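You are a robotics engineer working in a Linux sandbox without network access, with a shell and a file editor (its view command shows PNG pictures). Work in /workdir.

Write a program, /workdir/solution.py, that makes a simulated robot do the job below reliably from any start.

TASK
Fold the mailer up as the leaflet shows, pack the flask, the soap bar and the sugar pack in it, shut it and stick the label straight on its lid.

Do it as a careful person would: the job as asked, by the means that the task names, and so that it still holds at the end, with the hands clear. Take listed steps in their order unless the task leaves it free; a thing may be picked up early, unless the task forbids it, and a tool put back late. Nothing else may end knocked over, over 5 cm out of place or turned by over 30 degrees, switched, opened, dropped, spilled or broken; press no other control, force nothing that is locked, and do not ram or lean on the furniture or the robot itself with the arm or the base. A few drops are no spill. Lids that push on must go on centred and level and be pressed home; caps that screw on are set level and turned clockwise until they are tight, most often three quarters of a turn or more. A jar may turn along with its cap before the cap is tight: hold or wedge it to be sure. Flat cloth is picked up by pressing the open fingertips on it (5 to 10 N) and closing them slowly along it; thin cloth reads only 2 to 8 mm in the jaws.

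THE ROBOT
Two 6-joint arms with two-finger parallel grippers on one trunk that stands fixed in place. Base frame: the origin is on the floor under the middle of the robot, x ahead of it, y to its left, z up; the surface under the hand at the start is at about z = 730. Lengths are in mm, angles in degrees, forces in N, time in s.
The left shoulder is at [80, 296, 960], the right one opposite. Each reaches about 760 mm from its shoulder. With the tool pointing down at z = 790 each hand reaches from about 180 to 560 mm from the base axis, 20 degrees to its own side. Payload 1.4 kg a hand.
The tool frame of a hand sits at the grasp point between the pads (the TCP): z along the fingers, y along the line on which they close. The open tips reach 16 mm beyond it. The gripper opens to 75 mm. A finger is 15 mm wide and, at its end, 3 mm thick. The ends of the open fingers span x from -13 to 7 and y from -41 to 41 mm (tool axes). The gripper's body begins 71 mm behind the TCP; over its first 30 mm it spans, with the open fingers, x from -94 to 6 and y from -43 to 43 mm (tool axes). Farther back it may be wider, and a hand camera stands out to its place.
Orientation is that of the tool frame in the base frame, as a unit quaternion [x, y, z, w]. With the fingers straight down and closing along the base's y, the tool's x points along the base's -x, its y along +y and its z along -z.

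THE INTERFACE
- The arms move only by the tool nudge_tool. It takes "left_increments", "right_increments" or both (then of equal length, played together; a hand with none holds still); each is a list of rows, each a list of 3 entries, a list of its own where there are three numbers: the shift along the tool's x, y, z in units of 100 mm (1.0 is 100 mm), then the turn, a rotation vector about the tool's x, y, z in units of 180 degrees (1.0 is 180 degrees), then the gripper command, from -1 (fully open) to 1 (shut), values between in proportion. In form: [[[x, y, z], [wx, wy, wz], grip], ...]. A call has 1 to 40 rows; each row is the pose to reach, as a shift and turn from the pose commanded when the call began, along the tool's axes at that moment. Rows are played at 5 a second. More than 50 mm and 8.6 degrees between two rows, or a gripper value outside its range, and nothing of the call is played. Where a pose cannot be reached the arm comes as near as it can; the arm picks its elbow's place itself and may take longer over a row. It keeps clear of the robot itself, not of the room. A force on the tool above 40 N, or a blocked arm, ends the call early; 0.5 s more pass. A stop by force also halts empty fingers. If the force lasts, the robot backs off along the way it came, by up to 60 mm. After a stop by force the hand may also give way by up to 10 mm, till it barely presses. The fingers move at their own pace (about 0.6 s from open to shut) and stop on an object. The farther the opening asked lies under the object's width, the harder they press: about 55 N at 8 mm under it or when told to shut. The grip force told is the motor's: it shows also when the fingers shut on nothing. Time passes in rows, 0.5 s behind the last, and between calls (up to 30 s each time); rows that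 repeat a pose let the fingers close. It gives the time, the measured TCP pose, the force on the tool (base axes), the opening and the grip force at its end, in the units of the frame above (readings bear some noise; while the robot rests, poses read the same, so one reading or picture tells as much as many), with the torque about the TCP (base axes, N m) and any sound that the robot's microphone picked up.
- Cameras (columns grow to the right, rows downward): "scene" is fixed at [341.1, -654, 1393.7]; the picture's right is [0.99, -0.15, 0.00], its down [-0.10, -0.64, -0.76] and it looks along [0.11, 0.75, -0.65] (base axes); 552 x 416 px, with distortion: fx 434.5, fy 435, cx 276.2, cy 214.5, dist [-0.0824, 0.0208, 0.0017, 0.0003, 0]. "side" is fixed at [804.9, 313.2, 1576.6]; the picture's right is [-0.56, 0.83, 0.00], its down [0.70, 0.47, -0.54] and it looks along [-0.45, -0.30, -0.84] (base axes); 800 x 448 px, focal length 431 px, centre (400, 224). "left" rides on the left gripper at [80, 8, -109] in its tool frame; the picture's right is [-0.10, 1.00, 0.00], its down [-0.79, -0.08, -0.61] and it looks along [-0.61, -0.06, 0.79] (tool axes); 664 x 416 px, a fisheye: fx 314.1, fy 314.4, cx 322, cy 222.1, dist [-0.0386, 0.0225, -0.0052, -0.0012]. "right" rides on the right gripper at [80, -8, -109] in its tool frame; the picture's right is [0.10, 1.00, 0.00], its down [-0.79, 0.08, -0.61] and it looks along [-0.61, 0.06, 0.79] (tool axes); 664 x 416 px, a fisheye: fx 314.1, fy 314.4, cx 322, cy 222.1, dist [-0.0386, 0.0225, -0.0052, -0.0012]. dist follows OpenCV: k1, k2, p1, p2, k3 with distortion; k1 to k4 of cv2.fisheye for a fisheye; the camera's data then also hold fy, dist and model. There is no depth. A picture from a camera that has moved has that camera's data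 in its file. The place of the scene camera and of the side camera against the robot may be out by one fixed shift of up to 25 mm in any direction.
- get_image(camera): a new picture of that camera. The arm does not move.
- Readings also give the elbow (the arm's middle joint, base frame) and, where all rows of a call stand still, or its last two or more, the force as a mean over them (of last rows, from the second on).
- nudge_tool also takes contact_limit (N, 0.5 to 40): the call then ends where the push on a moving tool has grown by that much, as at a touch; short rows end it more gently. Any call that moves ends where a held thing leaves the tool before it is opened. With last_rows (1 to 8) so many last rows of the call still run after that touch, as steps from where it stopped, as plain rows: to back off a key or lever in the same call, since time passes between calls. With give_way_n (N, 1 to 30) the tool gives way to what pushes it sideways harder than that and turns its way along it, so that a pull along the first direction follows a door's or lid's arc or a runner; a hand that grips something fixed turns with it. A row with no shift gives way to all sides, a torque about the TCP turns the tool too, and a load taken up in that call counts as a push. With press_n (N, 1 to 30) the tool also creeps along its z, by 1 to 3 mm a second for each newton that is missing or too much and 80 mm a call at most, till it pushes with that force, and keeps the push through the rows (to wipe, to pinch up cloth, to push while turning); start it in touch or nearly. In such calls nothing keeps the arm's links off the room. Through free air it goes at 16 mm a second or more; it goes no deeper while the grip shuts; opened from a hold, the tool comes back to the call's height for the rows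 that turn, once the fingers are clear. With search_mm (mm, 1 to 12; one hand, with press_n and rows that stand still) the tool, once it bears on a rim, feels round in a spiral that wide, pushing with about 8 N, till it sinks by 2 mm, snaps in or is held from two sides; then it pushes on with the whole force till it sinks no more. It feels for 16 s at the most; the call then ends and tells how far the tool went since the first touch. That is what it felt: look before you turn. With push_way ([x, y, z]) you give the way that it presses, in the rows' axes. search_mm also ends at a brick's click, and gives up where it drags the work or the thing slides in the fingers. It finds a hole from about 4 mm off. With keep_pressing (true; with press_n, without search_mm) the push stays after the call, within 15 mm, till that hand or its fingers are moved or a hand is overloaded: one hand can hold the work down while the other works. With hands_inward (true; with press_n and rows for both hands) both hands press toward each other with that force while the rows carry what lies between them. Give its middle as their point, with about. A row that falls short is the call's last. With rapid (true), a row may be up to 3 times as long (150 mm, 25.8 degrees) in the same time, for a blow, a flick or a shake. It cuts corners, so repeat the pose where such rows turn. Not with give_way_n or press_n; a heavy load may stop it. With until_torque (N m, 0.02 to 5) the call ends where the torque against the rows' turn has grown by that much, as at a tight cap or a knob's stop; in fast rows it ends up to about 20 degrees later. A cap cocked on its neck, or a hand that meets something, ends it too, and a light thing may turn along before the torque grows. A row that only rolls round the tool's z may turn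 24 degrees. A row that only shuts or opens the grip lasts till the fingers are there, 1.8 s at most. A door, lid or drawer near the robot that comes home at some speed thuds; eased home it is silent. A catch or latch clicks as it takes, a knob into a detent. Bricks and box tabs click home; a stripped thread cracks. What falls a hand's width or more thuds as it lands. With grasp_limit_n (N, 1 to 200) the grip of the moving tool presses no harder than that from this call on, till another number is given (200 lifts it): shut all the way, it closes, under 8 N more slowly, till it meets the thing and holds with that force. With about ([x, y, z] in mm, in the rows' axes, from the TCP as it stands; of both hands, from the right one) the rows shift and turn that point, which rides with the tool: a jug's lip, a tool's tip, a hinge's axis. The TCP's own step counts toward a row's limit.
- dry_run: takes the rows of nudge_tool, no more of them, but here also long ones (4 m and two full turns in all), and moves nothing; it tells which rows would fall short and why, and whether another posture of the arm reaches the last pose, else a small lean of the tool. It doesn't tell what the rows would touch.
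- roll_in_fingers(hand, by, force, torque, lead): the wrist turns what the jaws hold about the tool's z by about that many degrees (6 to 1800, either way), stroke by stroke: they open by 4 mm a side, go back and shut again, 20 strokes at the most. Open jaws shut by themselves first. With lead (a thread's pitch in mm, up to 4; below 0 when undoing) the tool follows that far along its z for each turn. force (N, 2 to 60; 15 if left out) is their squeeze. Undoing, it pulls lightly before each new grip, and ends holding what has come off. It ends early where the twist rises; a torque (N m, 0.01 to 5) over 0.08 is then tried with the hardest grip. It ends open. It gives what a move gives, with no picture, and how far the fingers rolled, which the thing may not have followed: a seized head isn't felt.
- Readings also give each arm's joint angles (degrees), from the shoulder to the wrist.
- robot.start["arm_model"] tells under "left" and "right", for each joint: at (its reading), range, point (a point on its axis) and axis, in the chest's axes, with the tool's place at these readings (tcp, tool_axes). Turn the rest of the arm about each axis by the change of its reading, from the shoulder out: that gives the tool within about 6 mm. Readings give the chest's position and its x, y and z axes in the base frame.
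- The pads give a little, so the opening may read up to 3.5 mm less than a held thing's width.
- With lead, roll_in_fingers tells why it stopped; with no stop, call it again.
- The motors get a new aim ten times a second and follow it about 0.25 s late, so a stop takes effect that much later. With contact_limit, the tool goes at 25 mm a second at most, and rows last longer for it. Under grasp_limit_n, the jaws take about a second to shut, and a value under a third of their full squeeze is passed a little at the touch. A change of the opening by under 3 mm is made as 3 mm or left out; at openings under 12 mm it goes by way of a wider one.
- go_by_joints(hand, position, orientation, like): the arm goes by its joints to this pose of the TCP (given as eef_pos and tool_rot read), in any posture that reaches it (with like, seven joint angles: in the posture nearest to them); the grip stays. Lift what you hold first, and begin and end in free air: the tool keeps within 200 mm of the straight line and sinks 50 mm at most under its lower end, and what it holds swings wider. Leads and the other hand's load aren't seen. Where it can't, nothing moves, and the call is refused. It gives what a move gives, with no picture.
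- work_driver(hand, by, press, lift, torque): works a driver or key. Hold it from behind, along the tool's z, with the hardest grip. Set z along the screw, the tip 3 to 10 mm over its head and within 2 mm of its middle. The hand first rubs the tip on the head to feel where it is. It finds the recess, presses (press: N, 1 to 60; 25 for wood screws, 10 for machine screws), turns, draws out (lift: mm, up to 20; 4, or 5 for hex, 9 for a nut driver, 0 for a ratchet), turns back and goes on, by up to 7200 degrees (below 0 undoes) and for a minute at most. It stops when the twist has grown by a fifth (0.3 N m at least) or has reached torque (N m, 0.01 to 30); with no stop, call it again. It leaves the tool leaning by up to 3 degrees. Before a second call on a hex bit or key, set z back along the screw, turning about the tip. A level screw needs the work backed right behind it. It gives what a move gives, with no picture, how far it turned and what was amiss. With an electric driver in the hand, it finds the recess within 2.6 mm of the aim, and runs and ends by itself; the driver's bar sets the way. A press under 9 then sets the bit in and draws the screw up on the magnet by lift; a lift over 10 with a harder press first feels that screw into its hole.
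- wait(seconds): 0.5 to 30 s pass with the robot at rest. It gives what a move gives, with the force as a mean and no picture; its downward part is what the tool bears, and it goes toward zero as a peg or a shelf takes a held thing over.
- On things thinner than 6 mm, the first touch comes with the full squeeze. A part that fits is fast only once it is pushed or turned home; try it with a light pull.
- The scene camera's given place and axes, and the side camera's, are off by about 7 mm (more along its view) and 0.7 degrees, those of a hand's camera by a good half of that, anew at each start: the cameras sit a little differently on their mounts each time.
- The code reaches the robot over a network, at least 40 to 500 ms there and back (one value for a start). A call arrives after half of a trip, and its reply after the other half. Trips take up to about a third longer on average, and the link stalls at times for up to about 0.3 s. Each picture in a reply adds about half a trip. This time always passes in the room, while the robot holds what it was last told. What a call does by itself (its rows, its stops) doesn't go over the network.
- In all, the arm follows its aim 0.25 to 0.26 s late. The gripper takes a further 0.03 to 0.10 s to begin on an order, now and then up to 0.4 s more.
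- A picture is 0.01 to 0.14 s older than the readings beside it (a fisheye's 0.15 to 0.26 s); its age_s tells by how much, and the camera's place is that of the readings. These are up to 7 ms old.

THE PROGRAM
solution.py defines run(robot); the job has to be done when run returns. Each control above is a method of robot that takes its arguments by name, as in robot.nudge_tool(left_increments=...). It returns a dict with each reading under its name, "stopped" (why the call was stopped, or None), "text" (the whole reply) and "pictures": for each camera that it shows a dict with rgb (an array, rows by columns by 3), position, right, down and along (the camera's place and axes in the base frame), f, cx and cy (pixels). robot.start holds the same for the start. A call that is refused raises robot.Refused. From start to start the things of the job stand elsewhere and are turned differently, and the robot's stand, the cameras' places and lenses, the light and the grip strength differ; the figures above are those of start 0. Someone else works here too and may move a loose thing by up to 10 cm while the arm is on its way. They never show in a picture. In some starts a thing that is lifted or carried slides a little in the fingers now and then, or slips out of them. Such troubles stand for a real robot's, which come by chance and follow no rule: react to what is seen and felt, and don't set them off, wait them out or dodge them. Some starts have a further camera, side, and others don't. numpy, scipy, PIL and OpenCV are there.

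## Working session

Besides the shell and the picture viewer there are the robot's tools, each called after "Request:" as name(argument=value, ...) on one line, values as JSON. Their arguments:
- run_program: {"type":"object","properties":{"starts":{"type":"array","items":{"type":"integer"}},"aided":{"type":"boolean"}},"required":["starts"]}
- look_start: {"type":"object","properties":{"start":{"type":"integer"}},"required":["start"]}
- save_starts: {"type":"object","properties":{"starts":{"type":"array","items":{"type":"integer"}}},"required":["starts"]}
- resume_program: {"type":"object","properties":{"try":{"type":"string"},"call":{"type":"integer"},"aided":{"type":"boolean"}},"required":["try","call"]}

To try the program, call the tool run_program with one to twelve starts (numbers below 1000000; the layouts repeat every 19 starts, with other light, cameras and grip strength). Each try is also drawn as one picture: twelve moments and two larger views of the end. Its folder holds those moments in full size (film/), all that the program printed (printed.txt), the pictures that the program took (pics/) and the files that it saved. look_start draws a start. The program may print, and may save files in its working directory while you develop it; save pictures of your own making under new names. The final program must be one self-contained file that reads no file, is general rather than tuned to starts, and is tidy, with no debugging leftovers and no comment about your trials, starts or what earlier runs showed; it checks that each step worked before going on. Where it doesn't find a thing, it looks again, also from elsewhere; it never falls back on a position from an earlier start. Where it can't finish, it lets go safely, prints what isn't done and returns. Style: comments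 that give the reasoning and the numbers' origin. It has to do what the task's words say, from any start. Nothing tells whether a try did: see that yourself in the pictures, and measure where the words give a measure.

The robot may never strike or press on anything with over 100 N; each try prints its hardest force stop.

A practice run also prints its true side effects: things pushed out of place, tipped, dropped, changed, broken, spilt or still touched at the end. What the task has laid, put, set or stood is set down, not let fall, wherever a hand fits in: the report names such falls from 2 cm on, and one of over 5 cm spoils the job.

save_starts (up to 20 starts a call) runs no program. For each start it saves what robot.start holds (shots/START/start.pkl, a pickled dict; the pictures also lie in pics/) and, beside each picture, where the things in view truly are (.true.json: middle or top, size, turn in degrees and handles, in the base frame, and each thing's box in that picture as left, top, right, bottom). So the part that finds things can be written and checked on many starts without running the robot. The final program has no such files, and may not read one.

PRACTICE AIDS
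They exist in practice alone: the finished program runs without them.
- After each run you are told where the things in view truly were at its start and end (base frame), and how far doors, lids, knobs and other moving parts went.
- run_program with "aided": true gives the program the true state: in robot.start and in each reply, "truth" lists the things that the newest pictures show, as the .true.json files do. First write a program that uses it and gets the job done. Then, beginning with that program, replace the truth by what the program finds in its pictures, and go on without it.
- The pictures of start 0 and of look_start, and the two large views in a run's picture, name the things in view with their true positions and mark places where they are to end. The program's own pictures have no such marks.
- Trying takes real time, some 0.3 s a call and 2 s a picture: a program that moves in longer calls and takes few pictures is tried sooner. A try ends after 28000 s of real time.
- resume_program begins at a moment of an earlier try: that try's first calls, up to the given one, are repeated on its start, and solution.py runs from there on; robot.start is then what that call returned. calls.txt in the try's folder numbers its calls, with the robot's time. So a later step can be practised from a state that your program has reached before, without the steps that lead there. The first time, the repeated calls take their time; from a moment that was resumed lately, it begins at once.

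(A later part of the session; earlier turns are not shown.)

View /workdir/v/all_scene.png

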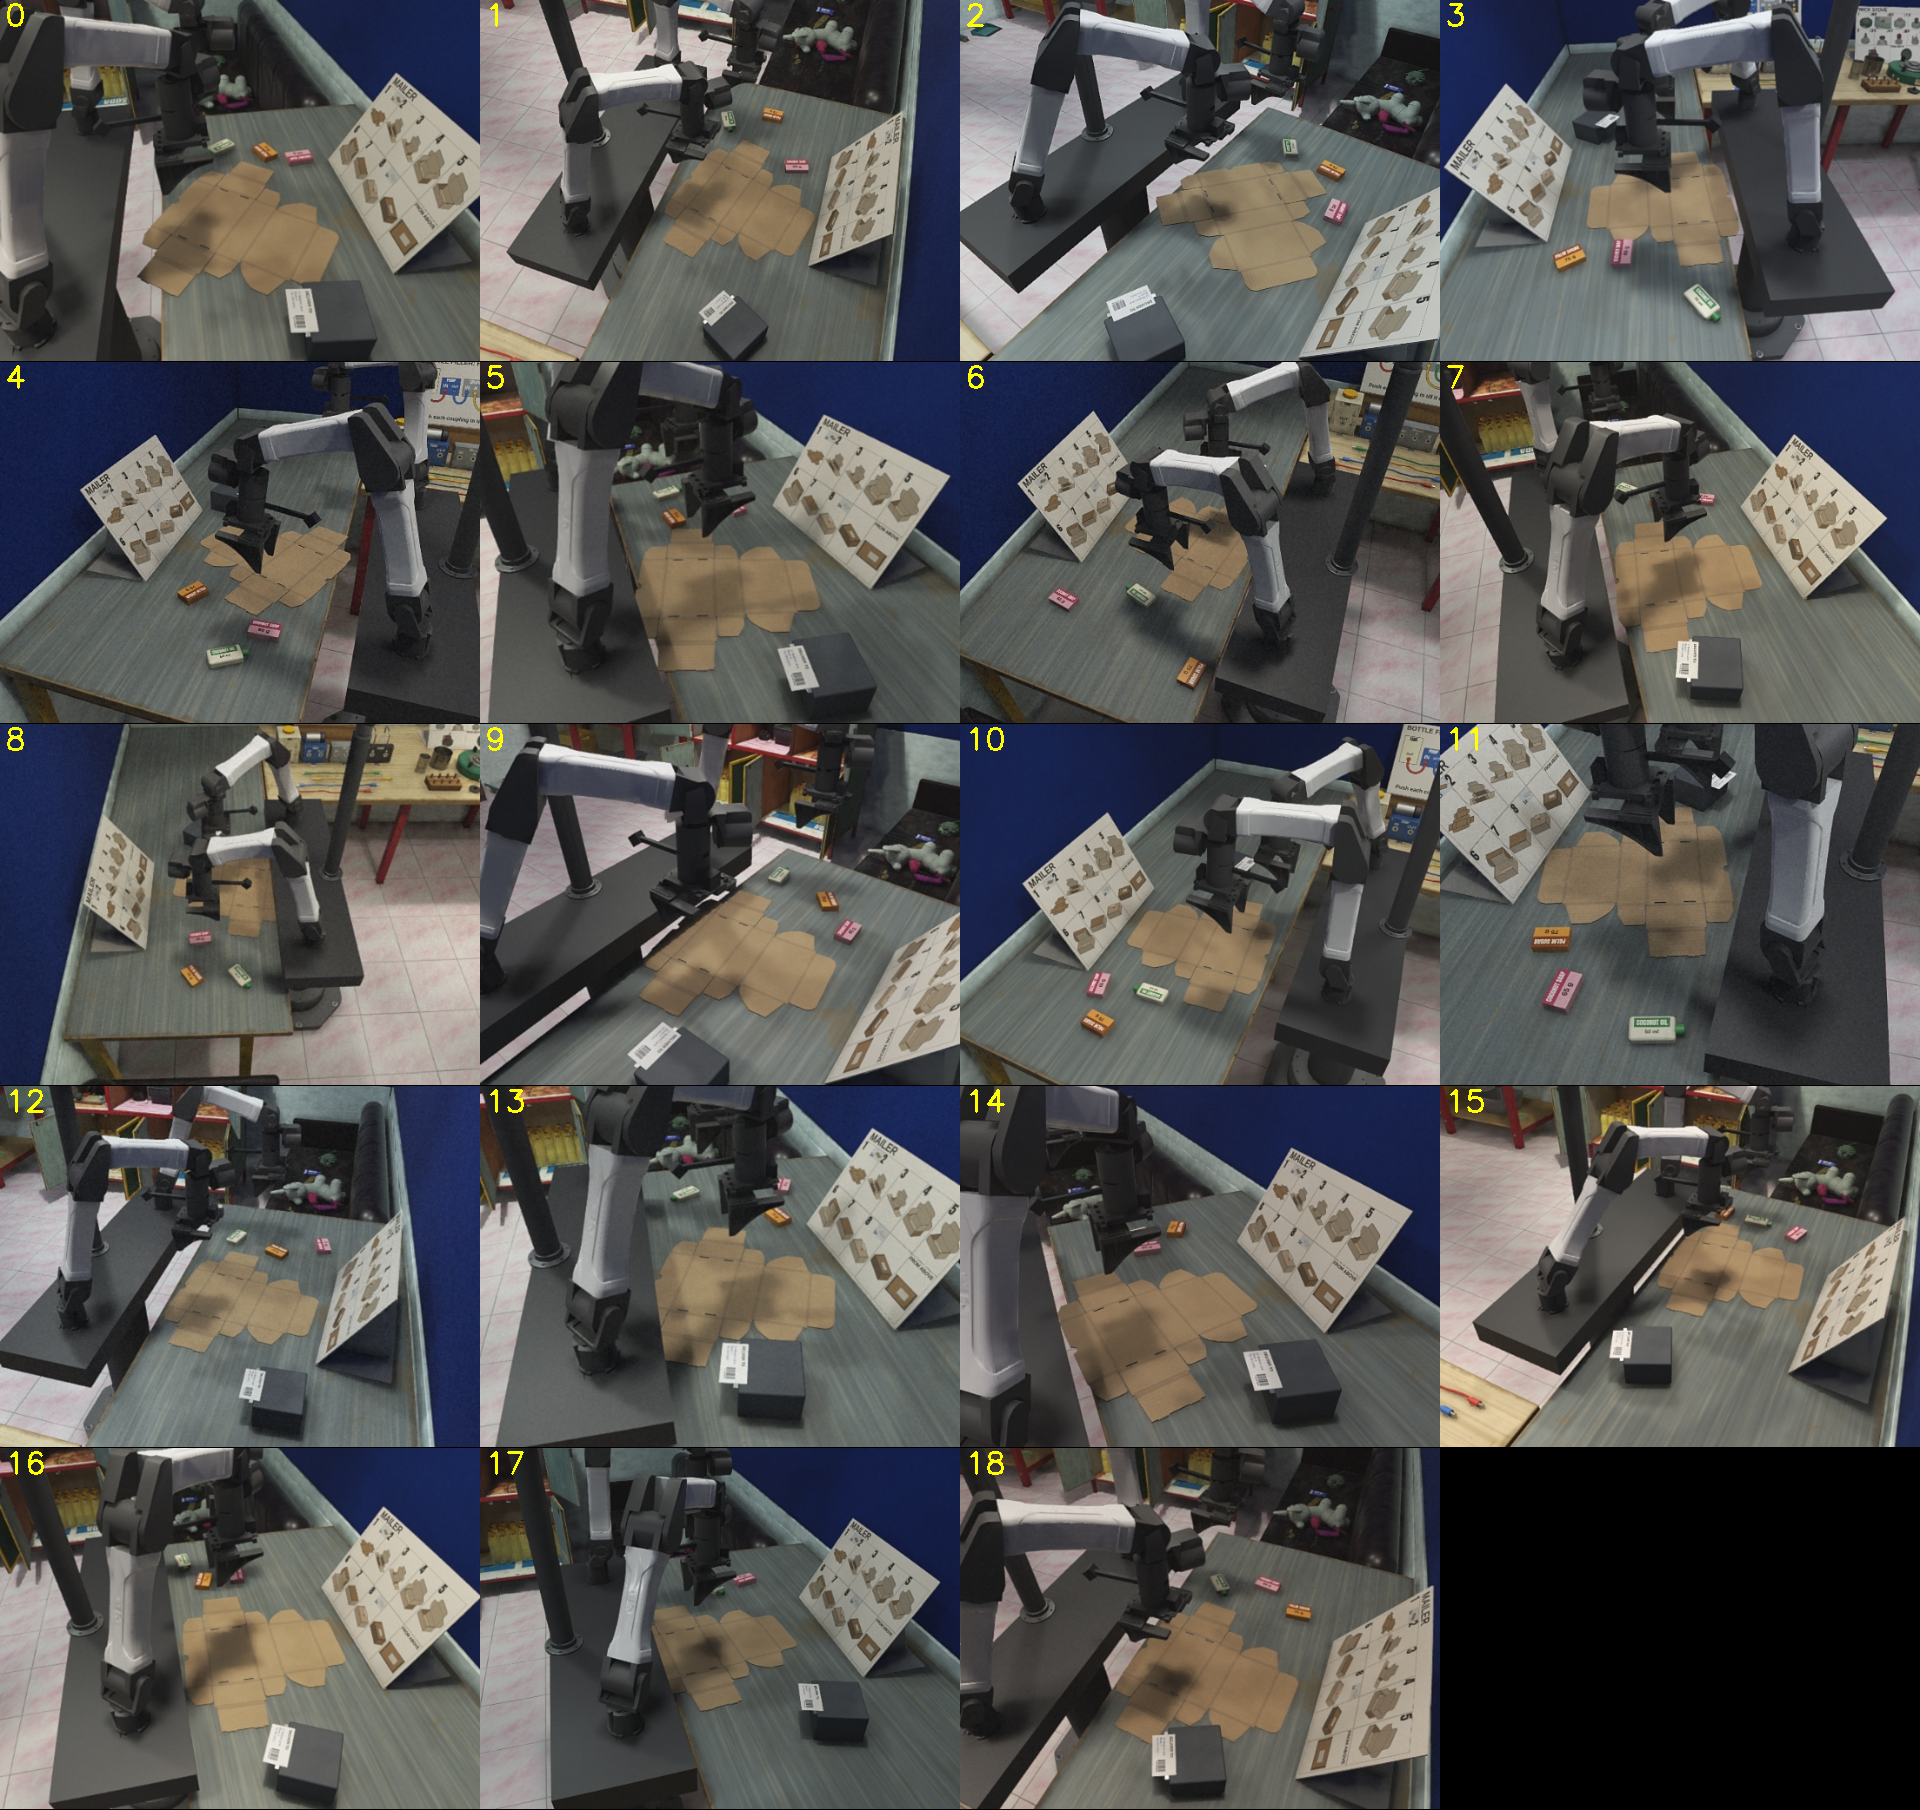

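```bash
cd /workdir; cat > solution.py <<'E'
import numpy as np, cv2, pickle, json
from scipy.spatial.transform import Rotation as Rot

def run(robot):
    st = robot.start
    print(json.dumps(st.get('truth'), default=lambda o: o.tolist()))
    print([m for m in dir(robot) if not m.startswith('_')])
    cmd = {h: (np.array(st[h+'_eef_pos'], float), Rot.from_quat(st[h+'_tool_rot'])) for h in ('left','right')}
    def go(h, p, R, g=-1):
        p0, R0 = cmd[h]
        d = R0.inv().apply(np.array(p)-p0); w = (R0.inv()*R).as_rotvec()
        n = int(max(np.linalg.norm(d)/30, np.degrees(np.linalg.norm(w))/8, 1))+1
        rows = [[(d*(i+1)/n/100).tolist(), (w*(i+1)/n/np.pi).tolist(), g] for i in range(n)]
        r = robot.nudge_tool(**{h+'_increments': rows})
        cmd[h] = (np.array(p, float), R)
        print(r['text']); print(list(r), list(r['pictures']))
        return r
    down = Rot.from_quat([0,1,0,0])
    def tilt(yaw, pitch): return Rot.from_euler('z', yaw, degrees=True)*Rot.from_euler('y', -pitch, degrees=True)*down
    go('left', [330, 330, 980], down)
    go('right', [480, -130, 980], tilt(-30, 20))
    r = robot.get_image(camera='right'); print(r['text'])
    go('right', [580, -160, 900], tilt(-30, 20))
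    r = robot.get_image(camera='right')
    go('right', [580, -160, 900], tilt(-30, 45))
    r = robot.get_image(camera='right')
    go('right', [400, -260, 900], tilt(-20, 0))
    r = robot.get_image(camera='right')
    go('right', [400, -280, 830], tilt(-10, 30))
    r = robot.get_image(camera='right')
    go('right', [400, -280, 830], tilt(-10, 30), 1)
    r = robot.get_image(camera='right')
    r = robot.get_image(camera='side')
    print(json.dumps(r.get('truth'), default=lambda o: o.tolist()))
E
```

```text
(no output)
```

Request:
run_program(starts=[0], aided=true)

```text
start 0: the program ran to its end; ended at 13 s after 14 calls; force stops 0; side effects: none; picture: runs/002_start0/film.png
truly, at the start (base frame, mm): mailer middle [371.0, 35.0, 731.0], turned -127.0 degrees; flask middle [413.0, 320.0, 740.0], turned -149.0 degrees; mailer inside top [374.0, 33.0, 733.0], turned -127.0 degrees; soap bar middle [638.0, 232.0, 740.0], turned -177.0 degrees; sugar pack middle [545.0, 276.0, 740.0], turned 113.0 degrees; label middle [491.0, -295.0, 805.0], turned -98.0 degrees; mailer right outer wall middle [290.0, -72.0, 731.0], turned to -0.0 degrees (shut 90.0, open 0.0); mailer right wall top middle [268.0, -100.0, 731.0], turned to 0.0 degrees (shut 90.0, open 0.0); mailer right front ear middle [224.0, -12.0, 731.0], turned to -0.0 degrees (shut 90.0, open 0.0); mailer right inner wall middle [248.0, -128.0, 731.0], turned to 0.0 degrees (shut 90.0, open 0.0); mailer left front ear middle [376.0, 190.0, 731.0], turned to -0.0 degrees (shut 90.0, open 0.0); mailer right back ear middle [366.0, -119.0, 731.0], turned to 0.0 degrees (shut 90.0, open 0.0); mailer front wall middle [299.0, 90.0, 731.0], turned to 0.0 degrees (shut 90.0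, open 0.0); mailer left outer wall middle [453.0, 143.0, 731.0], turned to -0.0 degrees (shut 90.0, open 0.0); mailer left wall top middle [474.0, 171.0, 731.0], turned to 0.0 degrees (shut 90.0, open 0.0); mailer back wall middle [443.0, -20.0, 731.0], turned to -0.0 degrees (shut 90.0, open 0.0)
truly, at the end (base frame, mm): mailer middle [371.0, 35.0, 731.0], turned -127.0 degrees; flask middle [413.0, 320.0, 740.0], turned -149.0 degrees; mailer inside top [374.0, 33.0, 733.0], turned -127.0 degrees; soap bar middle [638.0, 232.0, 740.0], turned -177.0 degrees; sugar pack middle [545.0, 276.0, 740.0], turned 113.0 degrees; label middle [491.0, -295.0, 805.0], turned -98.0 degrees; mailer right lid wing middle [445.0, -165.0, 731.0], turned to 0.0 degrees (shut 90.0, open 0.0); label feeder middle [550.0, -303.0, 767.0], turned -98.0 degrees; mailer right back ear middle [366.0, -119.0, 731.0], turned to 0.0 degrees (shut 90.0, open 0.0); mailer right inner wall middle [248.0, -128.0, 731.0], turned to 0.0 degrees (shut 90.0, open 0.0); mailer right wall top middle [268.0, -100.0, 731.0], turned to 0.0 degrees (shut 90.0, open 0.0); mailer right outer wall middle [290.0, -72.0, 731.0], turned to -0.0 degrees (shut 90.0, open 0.0); mailer lid middle [514.0, -73.0, 731.0], turned to -0.0 degrees (shut 90.0, open 0.0); mailer tuck flap middle [582.0, -125.0, 731.0], turned to -0.0 degrees (shut 90.0, open 0.0); mailer back wall middle [443.0, -20.0, 731.0], turned to -0.0 degrees (shut 90.0, open 0.0); mailer left front ear middle [376.0, 190.0, 731.0], turned to -0.0 degrees (shut 90.0, open 0.0)
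truly, parts that move: mailer right outer wall turns from 90 (shut) to 0 (open) degrees: -0 at the start, -0 to -0 on the way, -0 at the end; mailer right wall top turns from 90 (shut) to 0 (open) degrees: 0 at the start, 0 to 0 on the way, 0 at the end; mailer right front ear turns from 90 (shut) to 0 (open) degrees: -0 at the start, -0 to -0 on the way, -0 at the end; mailer right inner wall turns from 90 (shut) to 0 (open) degrees: 0 at the start, 0 to 0 on the way, 0 at the end; mailer left front ear turns from 90 (shut) to 0 (open) degrees: -0 at the start, -0 to -0 on the way, -0 at the end; mailer right back ear turns from 90 (shut) to 0 (open) degrees: 0 at the start, 0 to 0 on the way, 0 at the end; mailer front wall turns from 90 (shut) to 0 (open) degrees: 0 at the start, 0 to 0 on the way, 0 at the end; mailer left outer wall turns from 90 (shut) to 0 (open) degrees: -0 at the start, -0 to -0 on the way, -0 at the end
ot_top_z": [730.0, 750.0]}, {"name": "mailer inside", "top": [374.0, 33.0, 733.0], "size": [162.0, 91.0], "yaw": -127.0}, {"name": "soap bar", "centre": [638.0, 232.0, 740.0], "size": [74.0, 46.0, 20.0], "yaw": -177.0, "tilt": 0, "foot_top_z": [730.0, 750.0]}, {"name": "sugar pack", "centre": [545.0, 276.0, 740.0], "size": [70.0, 48.0, 20.0], "yaw": 113.0, "tilt": 0, "foot_top_z": [730.0, 750.0]}, {"name": "label", "centre": [491.0, -295.0, 805.0], "size": [85.0, 46.0, 0.0], "yaw": -98.0, "tilt": 0, "foot_top_z": [805.0, 806.0]}, {"name": "mailer right lid wing", "centre": [445.0, -165.0, 731.0], "handles": [[441.0, -191.0, 731.0]], "moves": "turns", "axis": [-0.8, 0.6, 0.0], "pivot": [457.0, -145.0, 731.0], "now": 0.0, "shut_open": [90.0, 0.0]}, {"name": "label feeder", "centre": [550.0, -303.0, 767.0], "size": [120.0, 118.0, 75.0], "yaw": -98.0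, "tilt": 0, "foot_top_z": [730.0, 805.0]}, {"name": "mailer right back ear", "centre": [366.0, -119.0, 731.0], "handles": [[350.0, -133.0, 731.0]], "moves": "turns", "axis": [-0.8, 0.6, 0.0], "pivot": [383.0, -99.0, 731.0], "now": 0.0, "shut_open": [90.0, 0.0]}, {"name": "mailer right inner wall", "centre": [248.0, -128.0, 731.0], "handles": [[234.0, -146.0, 731.0]], "moves": "turns", "axis": [-0.8, 0.6, 0.0], "pivot": [267.0, -103.0, 731.0], "now": 0.0, "shut_open": [90.0, 0.0]}, {"name": "mailer right wall top", "centre": [268.0, -100.0, 731.0], "moves": "turns", "axis": [-0.8, 0.6, 0.0], "pivot": [271.0, -97.0, 731.0], "now": 0.0, "shut_open": [90.0, 0.0]}, {"name": "mailer right outer wall", "centre": [290.0, -72.0, 731.0], "moves": "turns", "axis": [-0.8, 0.6, 0.0], "pivot": [309.0, -47.0, 731.0], "now": -0.0, "shut_open": [90.0, 0.0]}, {"name": "mailer lid", "centre": [514.0, -73.0, 731.0], "moves": "turns", "axis": [-0.6, -0.8, 0.0], "pivot": [468.0, -38.0, 731.0], "now": -0.0, "shut_open": [90.0, 0.0]}, {"name": "mailer tuck flap", "centre": [582.0, -125.0, 731.0], "handles": [[598.0, -137.0, 731.0]], "moves": "turns", "axis": [-0.6, -0.8, 0.0], "pivot": [560.0, -108.0, 731.0], "now": -0.0, "shut_open": [90.0, 0.0]}, {"name": "mailer back wall", "centre": [443.0, -20.0, 731.0], "moves": "turns", "axis": [-0.6, -0.8, 0.0], "pivot": [418.0, 0.0, 731.0], "now": -0.0, "shut_open": [90.0, 0.0]}, {"name": "mailer left front ear", "centre": [376.0, 190.0, 731.0], "handles": [[392.0, 204.0, 731.0]], "moves": "turns", "axis": [0.8, -0.6, 0.0], "pivot": [359.0, 170.0, 731.0], "now": -0.0, "shut_open": [90.0, 0.0]}]
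```

```bash
cd /workdir/runs/002_start0; ls . pics film; cat calls.txt; grep -v '^\[{' printed.txt | cut -c1-300 | head -90
```

```text
.:
calls.txt
film
film.png
pics
printed.txt
solution.py

film:
00_0s.png
01_0s.png
02_5s.png
03_5s.png
04_5s.png
05_5s.png
06_11s.png
07_11s.png
08_11s.png
09_11s.png
10_13s.png
11_13s.png

pics:
000_left.json
000_left.png
000_right.json
000_right.png
000_scene.json
000_scene.png
000_side.json
000_side.png
003_right.json
003_right.png
006_right.json
006_right.png
008_right.json
008_right.png
010_right.json
010_right.png
013_right.json
013_right.png
015_right.json
015_right.png
016_side.json
016_side.png
1 1.4 s nudge_tool
2 3.6 s nudge_tool
3 3.8 s get_image
4 5.4 s nudge_tool
5 5.5 s get_image
6 7.0 s nudge_tool
7 7.1 s get_image
8 9.2 s nudge_tool
9 9.3 s get_image
10 10.8 s nudge_tool
11 10.9 s get_image
12 12.4 s nudge_tool
13 12.5 s get_image
14 12.7 s get_image
['Refused', 'start']
time: 1.4
left_eef_pos: [330.0, 331.0, 976.6]
left_tool_rot: [-0.013, 1.0, 0.007, 0.005]
left_force: [-4.8, -0.3, -3.9]
left_moment: [0.0, -0.07, 0.1]
left_grip_width: 75.0
left_grip_force: 0.0
left_joint angles: [-5.5, 8.8, 0.0, 95.8, 74.7, 90.7, -4.0]
left_elbow: [119.8, 306.1, 1220.9]
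right_eef_pos: [266.8, -44.5, 943.2]
right_tool_rot: [-0.009, 1.0, -0.002, 0.001]
right_force: [0.4, 1.0, 0.4]
right_moment: [-0.01, -0.01, 0.01]
right_grip_width: 75.0
right_grip_force: 0.1
right_joint angles: [45.7, 19.4, 0.0, 90.1, 70.5, 90.2, 44.6]
right_elbow: [135.1, -222.9, 1209.0]
left joints allow a turn about the tool's z of: [110.0, -130.0]
chest position: [-0.1, -0.1, 960.0]
chest axes: [[1.0, 0.0, 0.0], [0.0, 1.0, 0.0], [0.0, 0.0, 1.0]]
['stopped', 'text', 'time', 'left_eef_pos', 'left_tool_rot', 'left_force', 'left_moment', 'left_grip_width', 'left_grip_force', 'left_joint angles', 'left_elbow', 'right_eef_pos', 'right_tool_rot', 'right_force', 'right_moment', 'right_grip_width', 'right_grip_force', 'right_joint angles', 'right_el
time: 3.6
left_eef_pos: [326.8, 331.8, 976.9]
left_tool_rot: [-0.003, 1.0, 0.005, -0.002]
left_force: [-5.0, -1.3, -3.8]
left_moment: [0.06, -0.09, 0.07]
left_grip_width: 75.0
left_grip_force: 0.1
left_joint angles: [-5.5, 8.8, 0.0, 95.8, 75.5, 90.6, -5.1]
left_elbow: [119.8, 306.1, 1220.9]
right_eef_pos: [480.8, -124.2, 984.1]
right_tool_rot: [0.245, 0.954, -0.029, 0.172]
right_force: [-9.1, -4.9, -4.3]
right_moment: [0.13, -0.02, 0.07]
right_grip_width: 75.0
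right_grip_force: 0.0
right_joint angles: [23.9, 37.1, 0.0, 53.6, 75.5, 104.8, 50.9]
right_elbow: [223.9, -227.0, 1169.9]
right joints allow a turn about the tool's z of: [60.0, -180.0]
chest position: [-0.1, -0.1, 960.0]
chest axes: [[1.0, 0.0, 0.0], [0.0, 1.0, 0.0], [0.0, 0.0, 1.0]]
['stopped', 'text', 'time', 'left_eef_pos', 'left_tool_rot', 'left_force', 'left_moment', 'left_grip_width', 'left_grip_force', 'left_joint angles', 'left_elbow', 'right_eef_pos', 'right_tool_rot', 'right_force', 'right_moment', 'right_grip_width', 'right_grip_force', 'right_joint angles', 'right_el
taken
time: 5.4
left_eef_pos: [326.8, 331.8, 976.9]
left_tool_rot: [-0.003, 1.0, 0.005, -0.002]
left_force: [-4.7, -1.1, -3.5]
left_moment: [0.07, -0.06, 0.07]
left_grip_width: 75.0
left_grip_force: 0.1
left_joint angles: [-5.5, 8.8, 0.0, 95.8, 75.5, 90.6, -5.1]
left_elbow: [119.8, 306.1, 1220.9]
right_eef_pos: [572.5, -159.4, 907.8]
right_tool_rot: [0.264, 0.947, -0.045, 0.178]
right_force: [-7.4, -1.7, -0.7]
right_moment: [-0.02, -0.12, -0.06]
right_grip_width: 75.0
right_grip_force: 0.1
right_joint angles: [16.7, 64.5, 0.0, 21.5, 79.1, 105.2, 45.9]
right_elbow: [307.0, -225.9, 1073.2]
right hand out of reach, approached as far as the arm can: row 5 (row 5: the arm can't take that pose from this posture; short by 10.0 mm and 0.0 degrees)
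right joints allow a turn about the tool's z of: [70.0, 0.0]
chest position: [-0.1, -0.1, 960.0]
chest axes: [[1.0, 0.0, 0.0], [0.0, 1.0, 0.0], [0.0, 0.0, 1.0]]
['stopped', 'text', 'time', 'left_eef_pos', 'left_tool_rot', 'left_force', 'left_moment', 'left_grip_width', 'left_grip_force', 'left_joint angles', 'left_elbow', 'right_eef_pos', 'right_tool_rot', 'right_force', 'right_moment', 'right_grip_width', 'right_grip_force', 'right_joint angles', 'right_el
time: 7.0
left_eef_pos: [326.6, 331.8, 977.0]
left_tool_rot: [-0.003, 1.0, 0.005, -0.002]
left_force: [-4.5, -1.1, -3.7]
left_moment: [0.06, -0.1, 0.08]
left_grip_width: 75.0
left_grip_force: 0.2
left_joint angles: [-5.5, 8.8, 0.0, 95.8, 75.5, 90.6, -5.1]
left_elbow: [119.8, 306.1, 1220.9]
right_eef_pos: [561.9, -158.6, 884.2]
right_tool_rot: [0.237, 0.906, -0.103, 0.335]
right_force: [8.6, 3.2, -1.0]
right_moment: [0.05, 0.06, 0.0]
right_grip_width: 75.0
right_grip_force: 0.1
right_joint angles: [22.7, 41.5, 0.0, 74.4, 37.2, 122.2, 44.0]
right_elbow: [239.8, -225.1, 1158.1]
right joints allow a turn about the tool's z of: [70.0, -160.0]
chest position: [-0.1, -0.1, 960.0]
chest axes: [[1.0, 0.0, 0.0], [0.0, 1.0, 0.0], [0.0, 0.0, 1.0]]
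['stopped', 'text', 'time', 'left_eef_pos', 'left_tool_rot', 'left_force', 'left_moment', 'left_grip_width', 'left_grip_force', 'left_joint angles', 'left_elbow', 'right_eef_pos', 'right_tool_rot', 'right_force', 'right_moment', 'right_grip_width', 'right_grip_force', 'right_joint angles', 'right_el
time: 9.2
left_eef_pos: [326.6, 331.8, 977.0]
left_tool_rot: [-0.003, 1.0, 0.005, -0.002]
```

View /workdir/runs/002_start0/film.png

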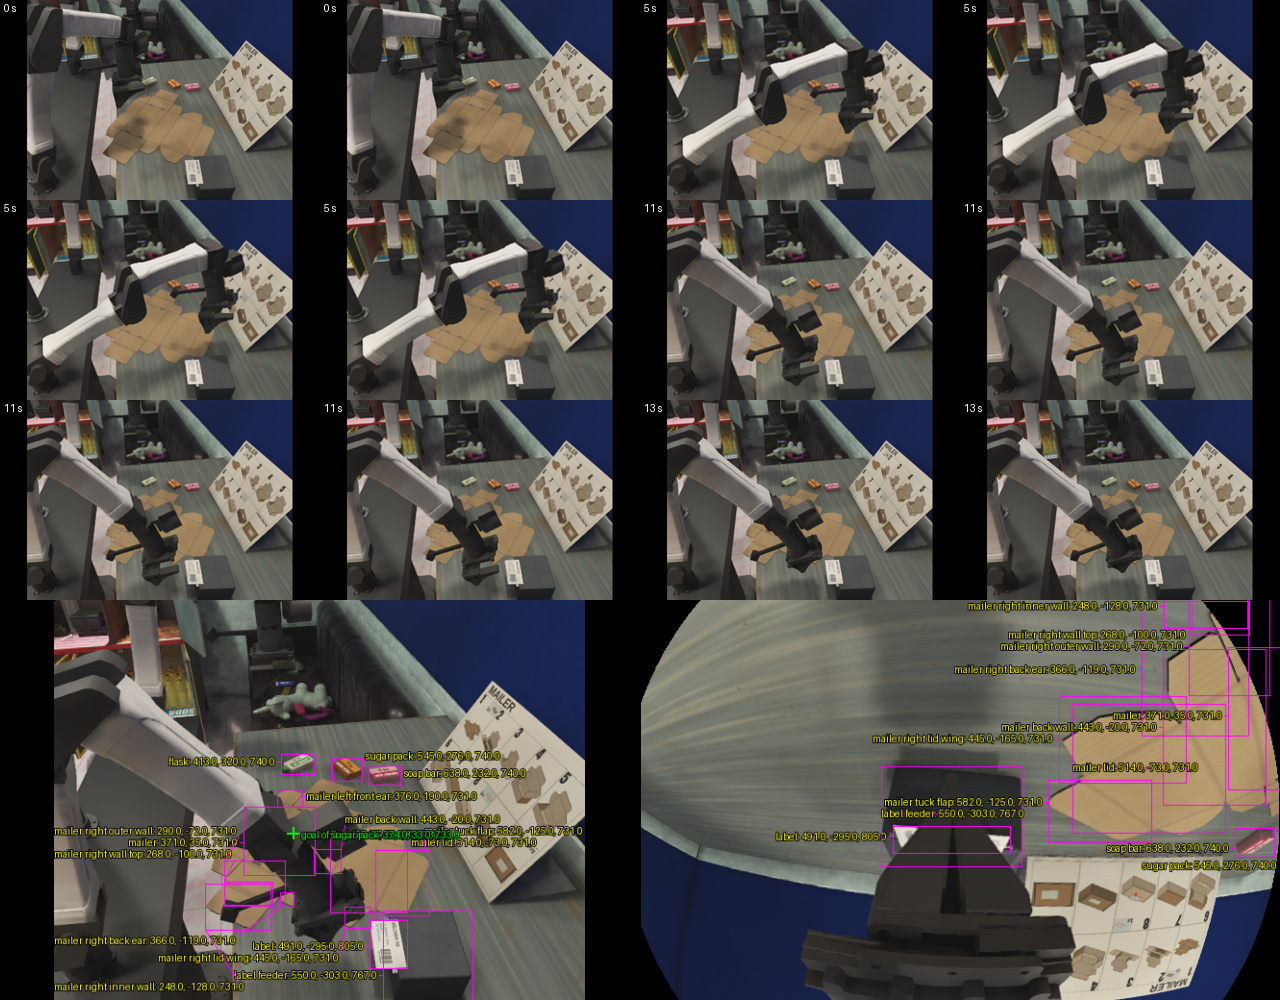

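```bash
cd /workdir/runs/002_start0/pics; python3 - <<'E'
import cv2,numpy as np
ims=[cv2.imread(f'{n:03d}_right.png')[::-1,::-1] for n in (3,6,8,10,13,15)]
cv2.imwrite('/workdir/v/a.png',np.vstack([np.hstack(ims[i*2:i*2+2]) for i in range(3)]))
E
```

```text
(no output)
```

View /workdir/v/a.png

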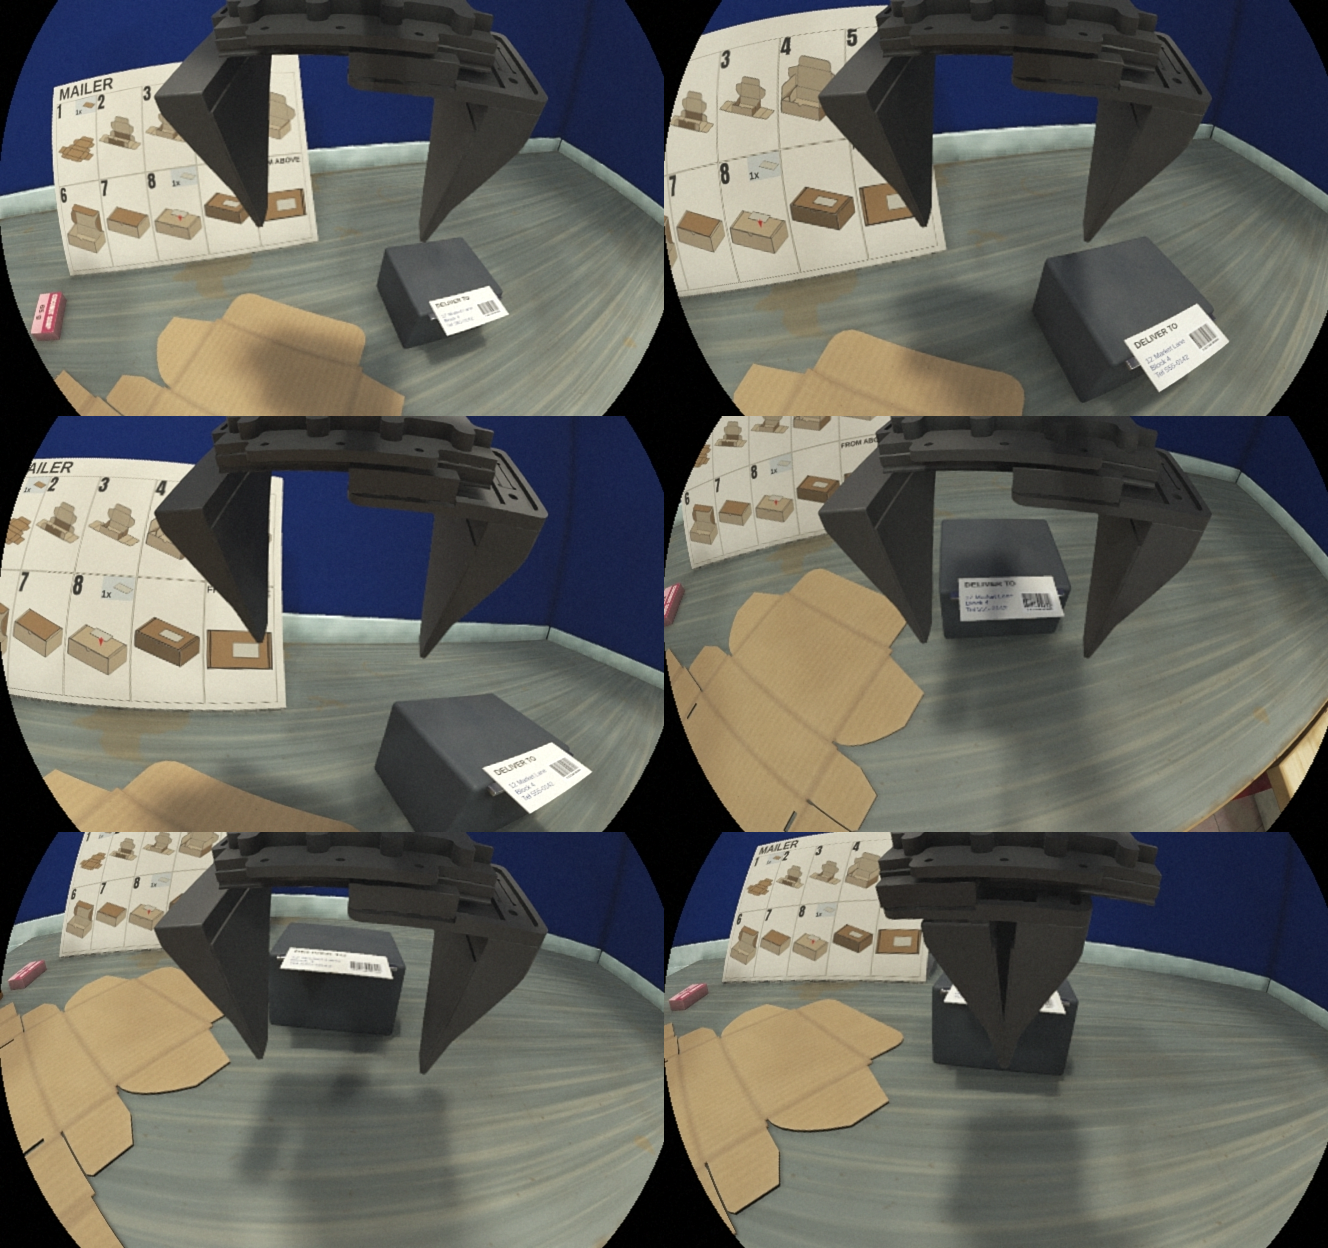

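```bash
cd /workdir; python3 - <<'E'
import re
s=open('solution.py').read()
i=s.index("    go('left', [330")
s=s[:i]+'''    go('left', [330, 330, 980], down)
    go('right', [480, -100, 1000], tilt(-10, 30))
    for p,y,t in (([600,-20,1020],-10,45),([650,-20,990],-10,55),([650,-110,990],-10,55),([650,-180,990],-10,55),([630,-180,900],-10,50),([630,-90,900],-10,50),([630,0,900],-10,50)):
        go('right', p, tilt(y, t))
        r = robot.get_image(camera='right')
    go('right', [480, -100, 1000], tilt(-10, 30))
'''
open('solution.py','w').write(s)
E
```

```text
(no output)
```

Request:
run_program(starts=[0])

```text
start 0: the program ran to its end; ended at 17 s after 17 calls; force stops 0; side effects: none; picture: runs/003_start0/film.png
truly, at the start (base frame, mm): mailer middle [371.0, 35.0, 731.0], turned -127.0 degrees; flask middle [413.0, 320.0, 740.0], turned -149.0 degrees; mailer inside top [374.0, 33.0, 733.0], turned -127.0 degrees; soap bar middle [638.0, 232.0, 740.0], turned -177.0 degrees; sugar pack middle [545.0, 276.0, 740.0], turned 113.0 degrees; label middle [491.0, -295.0, 805.0], turned -98.0 degrees; mailer right outer wall middle [290.0, -72.0, 731.0], turned to -0.0 degrees (shut 90.0, open 0.0); mailer right wall top middle [268.0, -100.0, 731.0], turned to 0.0 degrees (shut 90.0, open 0.0); mailer right front ear middle [224.0, -12.0, 731.0], turned to -0.0 degrees (shut 90.0, open 0.0); mailer right inner wall middle [248.0, -128.0, 731.0], turned to 0.0 degrees (shut 90.0, open 0.0); mailer left front ear middle [376.0, 190.0, 731.0], turned to -0.0 degrees (shut 90.0, open 0.0); mailer right back ear middle [366.0, -119.0, 731.0], turned to 0.0 degrees (shut 90.0, open 0.0); mailer front wall middle [299.0, 90.0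, 731.0], turned to 0.0 degrees (shut 90.0, open 0.0); mailer left outer wall middle [453.0, 143.0, 731.0], turned to -0.0 degrees (shut 90.0, open 0.0); mailer left wall top middle [474.0, 171.0, 731.0], turned to 0.0 degrees (shut 90.0, open 0.0); mailer back wall middle [443.0, -20.0, 731.0], turned to -0.0 degrees (shut 90.0, open 0.0)
truly, at the end (base frame, mm): mailer middle [371.0, 35.0, 731.0], turned -127.0 degrees; flask middle [413.0, 320.0, 740.0], turned -149.0 degrees; mailer inside top [374.0, 33.0, 733.0], turned -127.0 degrees; soap bar middle [638.0, 232.0, 740.0], turned -177.0 degrees; sugar pack middle [545.0, 276.0, 740.0], turned 113.0 degrees; label middle [491.0, -295.0, 805.0], turned -98.0 degrees; mailer right lid wing middle [445.0, -165.0, 731.0], turned to 0.0 degrees (shut 90.0, open 0.0); mailer right back ear middle [366.0, -119.0, 731.0], turned to 0.0 degrees (shut 90.0, open 0.0); mailer lid middle [514.0, -73.0, 731.0], turned to -0.0 degrees (shut 90.0, open 0.0); mailer back wall middle [443.0, -20.0, 731.0], turned to -0.0 degrees (shut 90.0, open 0.0); mailer left front ear middle [376.0, 190.0, 731.0], turned to -0.0 degrees (shut 90.0, open 0.0); mailer tuck flap middle [582.0, -125.0, 731.0], turned to -0.0 degrees (shut 90.0, open 0.0); label feeder middle [550.0, -303.0, 767.0], turned -98.0 degrees; mailer right outer wall middle [290.0, -72.0, 731.0], turned to -0.0 degrees (shut 90.0, open 0.0); mailer right wall top middle [268.0, -100.0, 731.0], turned to 0.0 degrees (shut 90.0, open 0.0); mailer left inner wall middle [494.0, 198.0, 731.0], turned to 0.0 degrees (shut 90.0, open 0.0)
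truly, parts that move: mailer right outer wall turns from 90 (shut) to 0 (open) degrees: -0 at the start, -0 to -0 on the way, -0 at the end; mailer right wall top turns from 90 (shut) to 0 (open) degrees: 0 at the start, 0 to 0 on the way, 0 at the end; mailer right front ear turns from 90 (shut) to 0 (open) degrees: -0 at the start, -0 to -0 on the way, -0 at the end; mailer right inner wall turns from 90 (shut) to 0 (open) degrees: 0 at the start, 0 to 0 on the way, 0 at the end; mailer left front ear turns from 90 (shut) to 0 (open) degrees: -0 at the start, -0 to -0 on the way, -0 at the end; mailer right back ear turns from 90 (shut) to 0 (open) degrees: 0 at the start, 0 to 0 on the way, 0 at the end; mailer front wall turns from 90 (shut) to 0 (open) degrees: 0 at the start, 0 to 0 on the way, 0 at the end; mailer left outer wall turns from 90 (shut) to 0 (open) degrees: -0 at the start, -0 to -0 on the way, -0 at the end
ht_moment', 'right_grip_width', 'right_grip_force', 'right_joint angles', 'right_elbow', "right joints allow a turn about the tool's z of", 'chest position', 'chest axes', 'pictures'] []
time: 14.5
left_eef_pos: [326.8, 332.1, 977.7]
left_tool_rot: [-0.004, 1.0, 0.005, -0.001]
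left_force: [-5.0, -0.7, -3.0]
left_moment: [0.04, -0.05, 0.09]
left_grip_width: 75.0
left_grip_force: 0.1
left_joint angles: [-5.6, 8.9, 0.0, 95.6, 75.6, 90.7, -5.1]
left_elbow: [119.8, 306.1, 1220.9]
right_eef_pos: [576.6, -25.3, 900.3]
right_tool_rot: [0.076, 0.919, -0.016, 0.387]
right_force: [-9.1, -6.7, -0.8]
right_moment: [0.08, -0.06, 0.09]
right_grip_width: 75.0
right_grip_force: 0.1
right_joint angles: [33.5, 48.7, 0.0, 61.3, 32.1, 117.7, 33.3]
right_elbow: [242.1, -179.0, 1134.1]
right joints allow a turn about the tool's z of: [80.0, -150.0]
chest position: [-0.1, -0.1, 960.0]
chest axes: [[1.0, 0.0, 0.0], [0.0, 1.0, 0.0], [0.0, 0.0, 1.0]]
['stopped', 'text', 'time', 'left_eef_pos', 'left_tool_rot', 'left_force', 'left_moment', 'left_grip_width', 'left_grip_force', 'left_joint angles', 'left_elbow', 'right_eef_pos', 'right_tool_rot', 'right_force', 'right_moment', 'right_grip_width', 'right_grip_force', 'right_joint angles', 'right_elbow', "right joints allow a turn about the tool's z of", 'chest position', 'chest axes', 'pictures'] []
time: 16.7
left_eef_pos: [326.8, 332.1, 977.7]
left_tool_rot: [-0.004, 1.0, 0.005, -0.001]
left_force: [-5.2, -0.9, -3.3]
left_moment: [0.06, -0.1, 0.0]
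left_grip_width: 75.0
left_grip_force: 0.1
left_joint angles: [-5.6, 8.9, 0.0, 95.6, 75.6, 90.7, -5.1]
left_elbow: [119.8, 306.1, 1220.9]
right_eef_pos: [442.2, -122.7, 1000.6]
right_tool_rot: [0.084, 0.97, -0.02, 0.229]
right_force: [5.7, 4.0, 4.0]
right_moment: [-0.06, -0.13, 0.02]
right_grip_width: 75.0
right_grip_force: 0.0
right_joint angles: [27.8, 21.2, 0.0, 75.4, 61.8, 105.8, 34.6]
right_elbow: [162.0, -246.1, 1205.6]
right joints allow a turn about the tool's z of: [80.0, -160.0]
chest position: [-0.2, -0.1, 960.0]
chest axes: [[1.0, 0.0, 0.0001], [0.0, 1.0, 0.0], [-0.0001, 0.0, 1.0]]
['stopped', 'text', 'time', 'left_eef_pos', 'left_tool_rot', 'left_force', 'left_moment', 'left_grip_width', 'left_grip_force', 'left_joint angles', 'left_elbow', 'right_eef_pos', 'right_tool_rot', 'right_force', 'right_moment', 'right_grip_width', 'right_grip_force', 'right_joint angles', 'right_elbow', "right joints allow a turn about the tool's z of", 'chest position', 'chest axes', 'pictures'] []
```

```bash
cd /workdir/runs/003_start0/pics; ls *.png; python3 - <<'E'
import cv2,numpy as np,glob
fs=sorted(glob.glob('0*_right.png'))[1:]
ims=[cv2.imread(f)[::-1,::-1] for f in fs]+[np.zeros((416,664,3),np.uint8)]
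cv2.imwrite('/workdir/v/a.png',np.vstack([np.hstack(ims[i*2:i*2+2]) for i in range(4)]))
E
```

```text
000_left.png
000_right.png
000_scene.png
000_side.png
005_right.png
007_right.png
009_right.png
011_right.png
014_right.png
016_right.png
018_right.png
```

View /workdir/v/a.png

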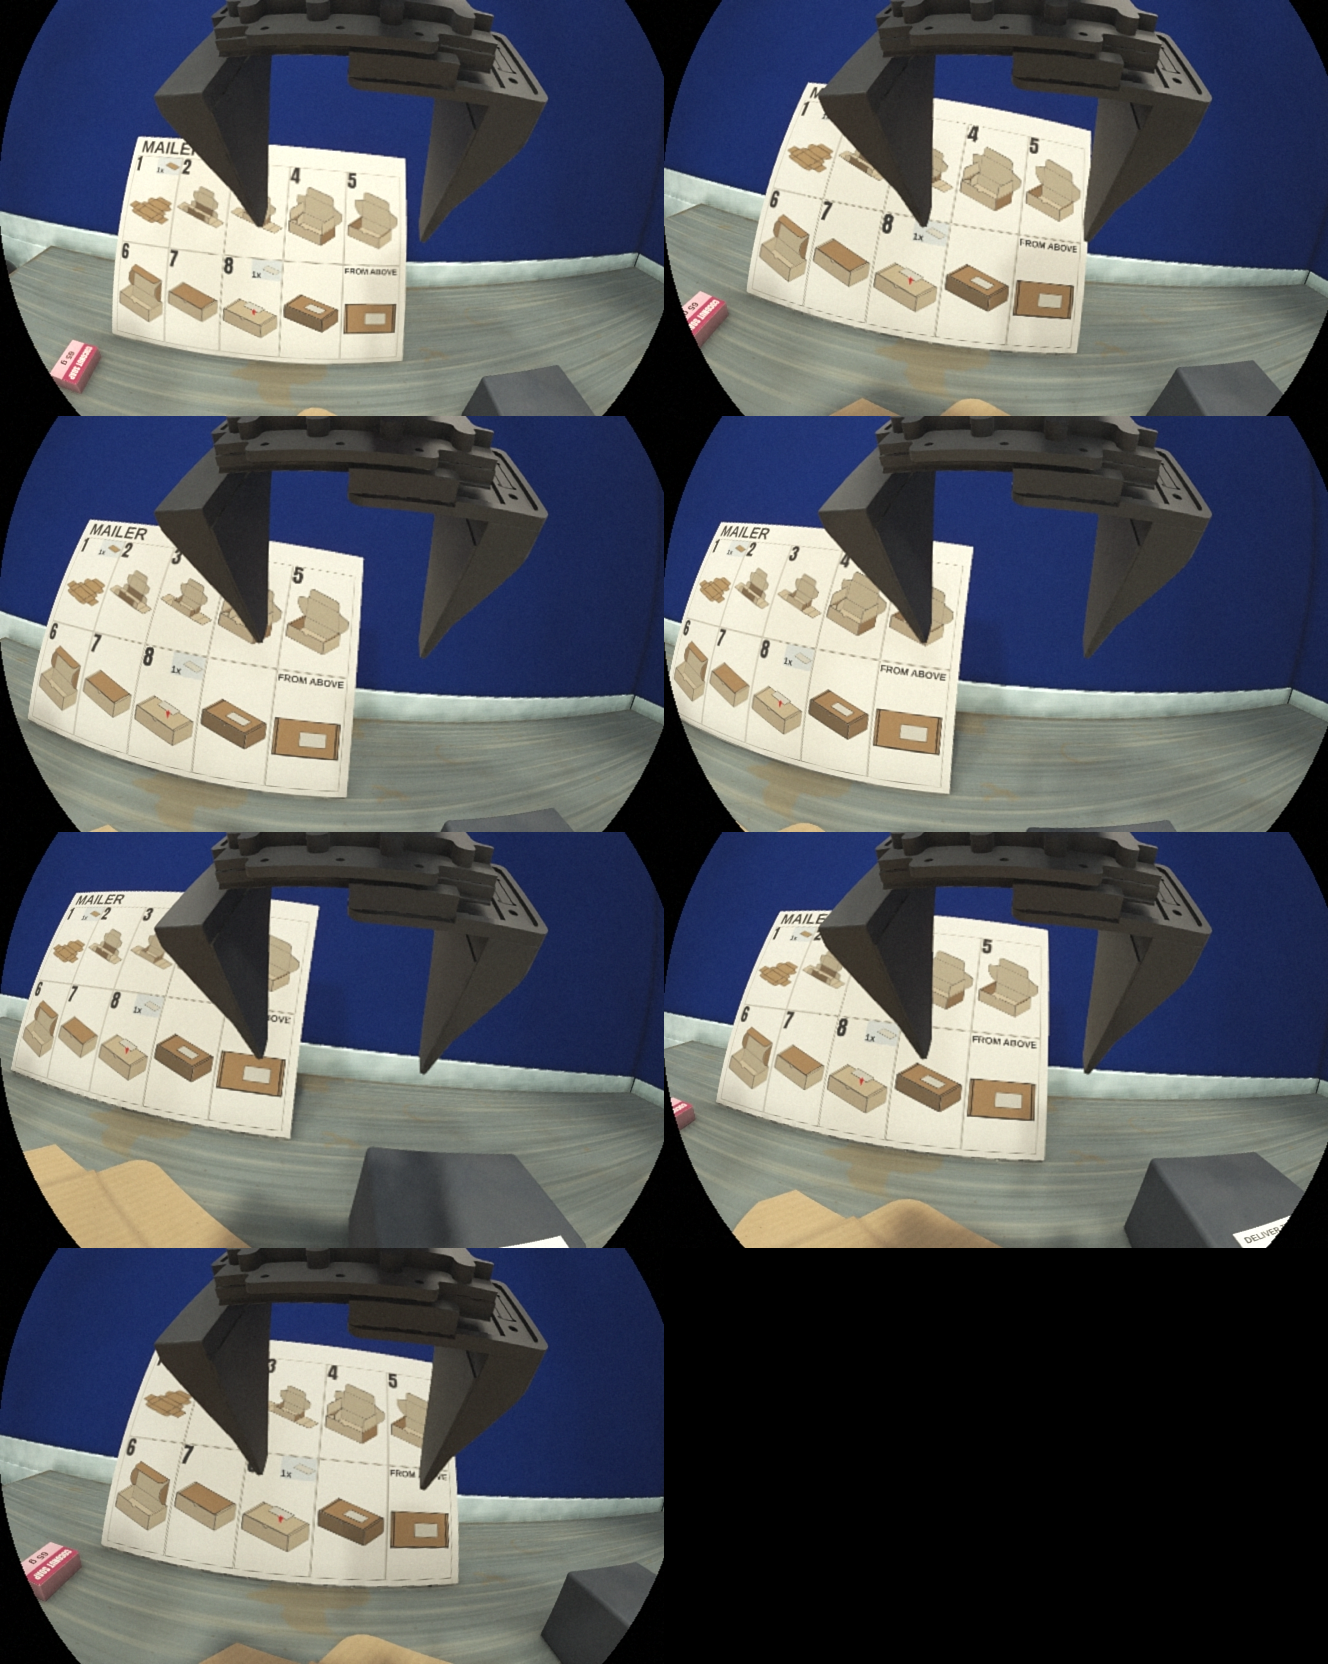

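```bash
cd /workdir/runs/003_start0/pics; python3 - <<'E'
import cv2,numpy as np,glob
def L(n): return cv2.imread(f'{n:03d}_right.png')[::-1,::-1]
def Z(im,x,y,w=90,h=100): return cv2.resize(im[y:y+h,x:x+w],None,fx=4,fy=4,interpolation=cv2.INTER_LANCZOS4)
a=[Z(L(7),105,110),Z(L(9),90,120),Z(L(18),250,110),Z(L(7),285,125),Z(L(9),270,150),Z(L(18),100,195),Z(L(18),160,200),Z(L(18),230,210),Z(L(9),190,250),Z(L(11),200,265)]
cv2.imwrite('/workdir/v/a.png',np.vstack([np.hstack(a[:5]),np.hstack(a[5:])]))
E
```

```text
(no output)
```

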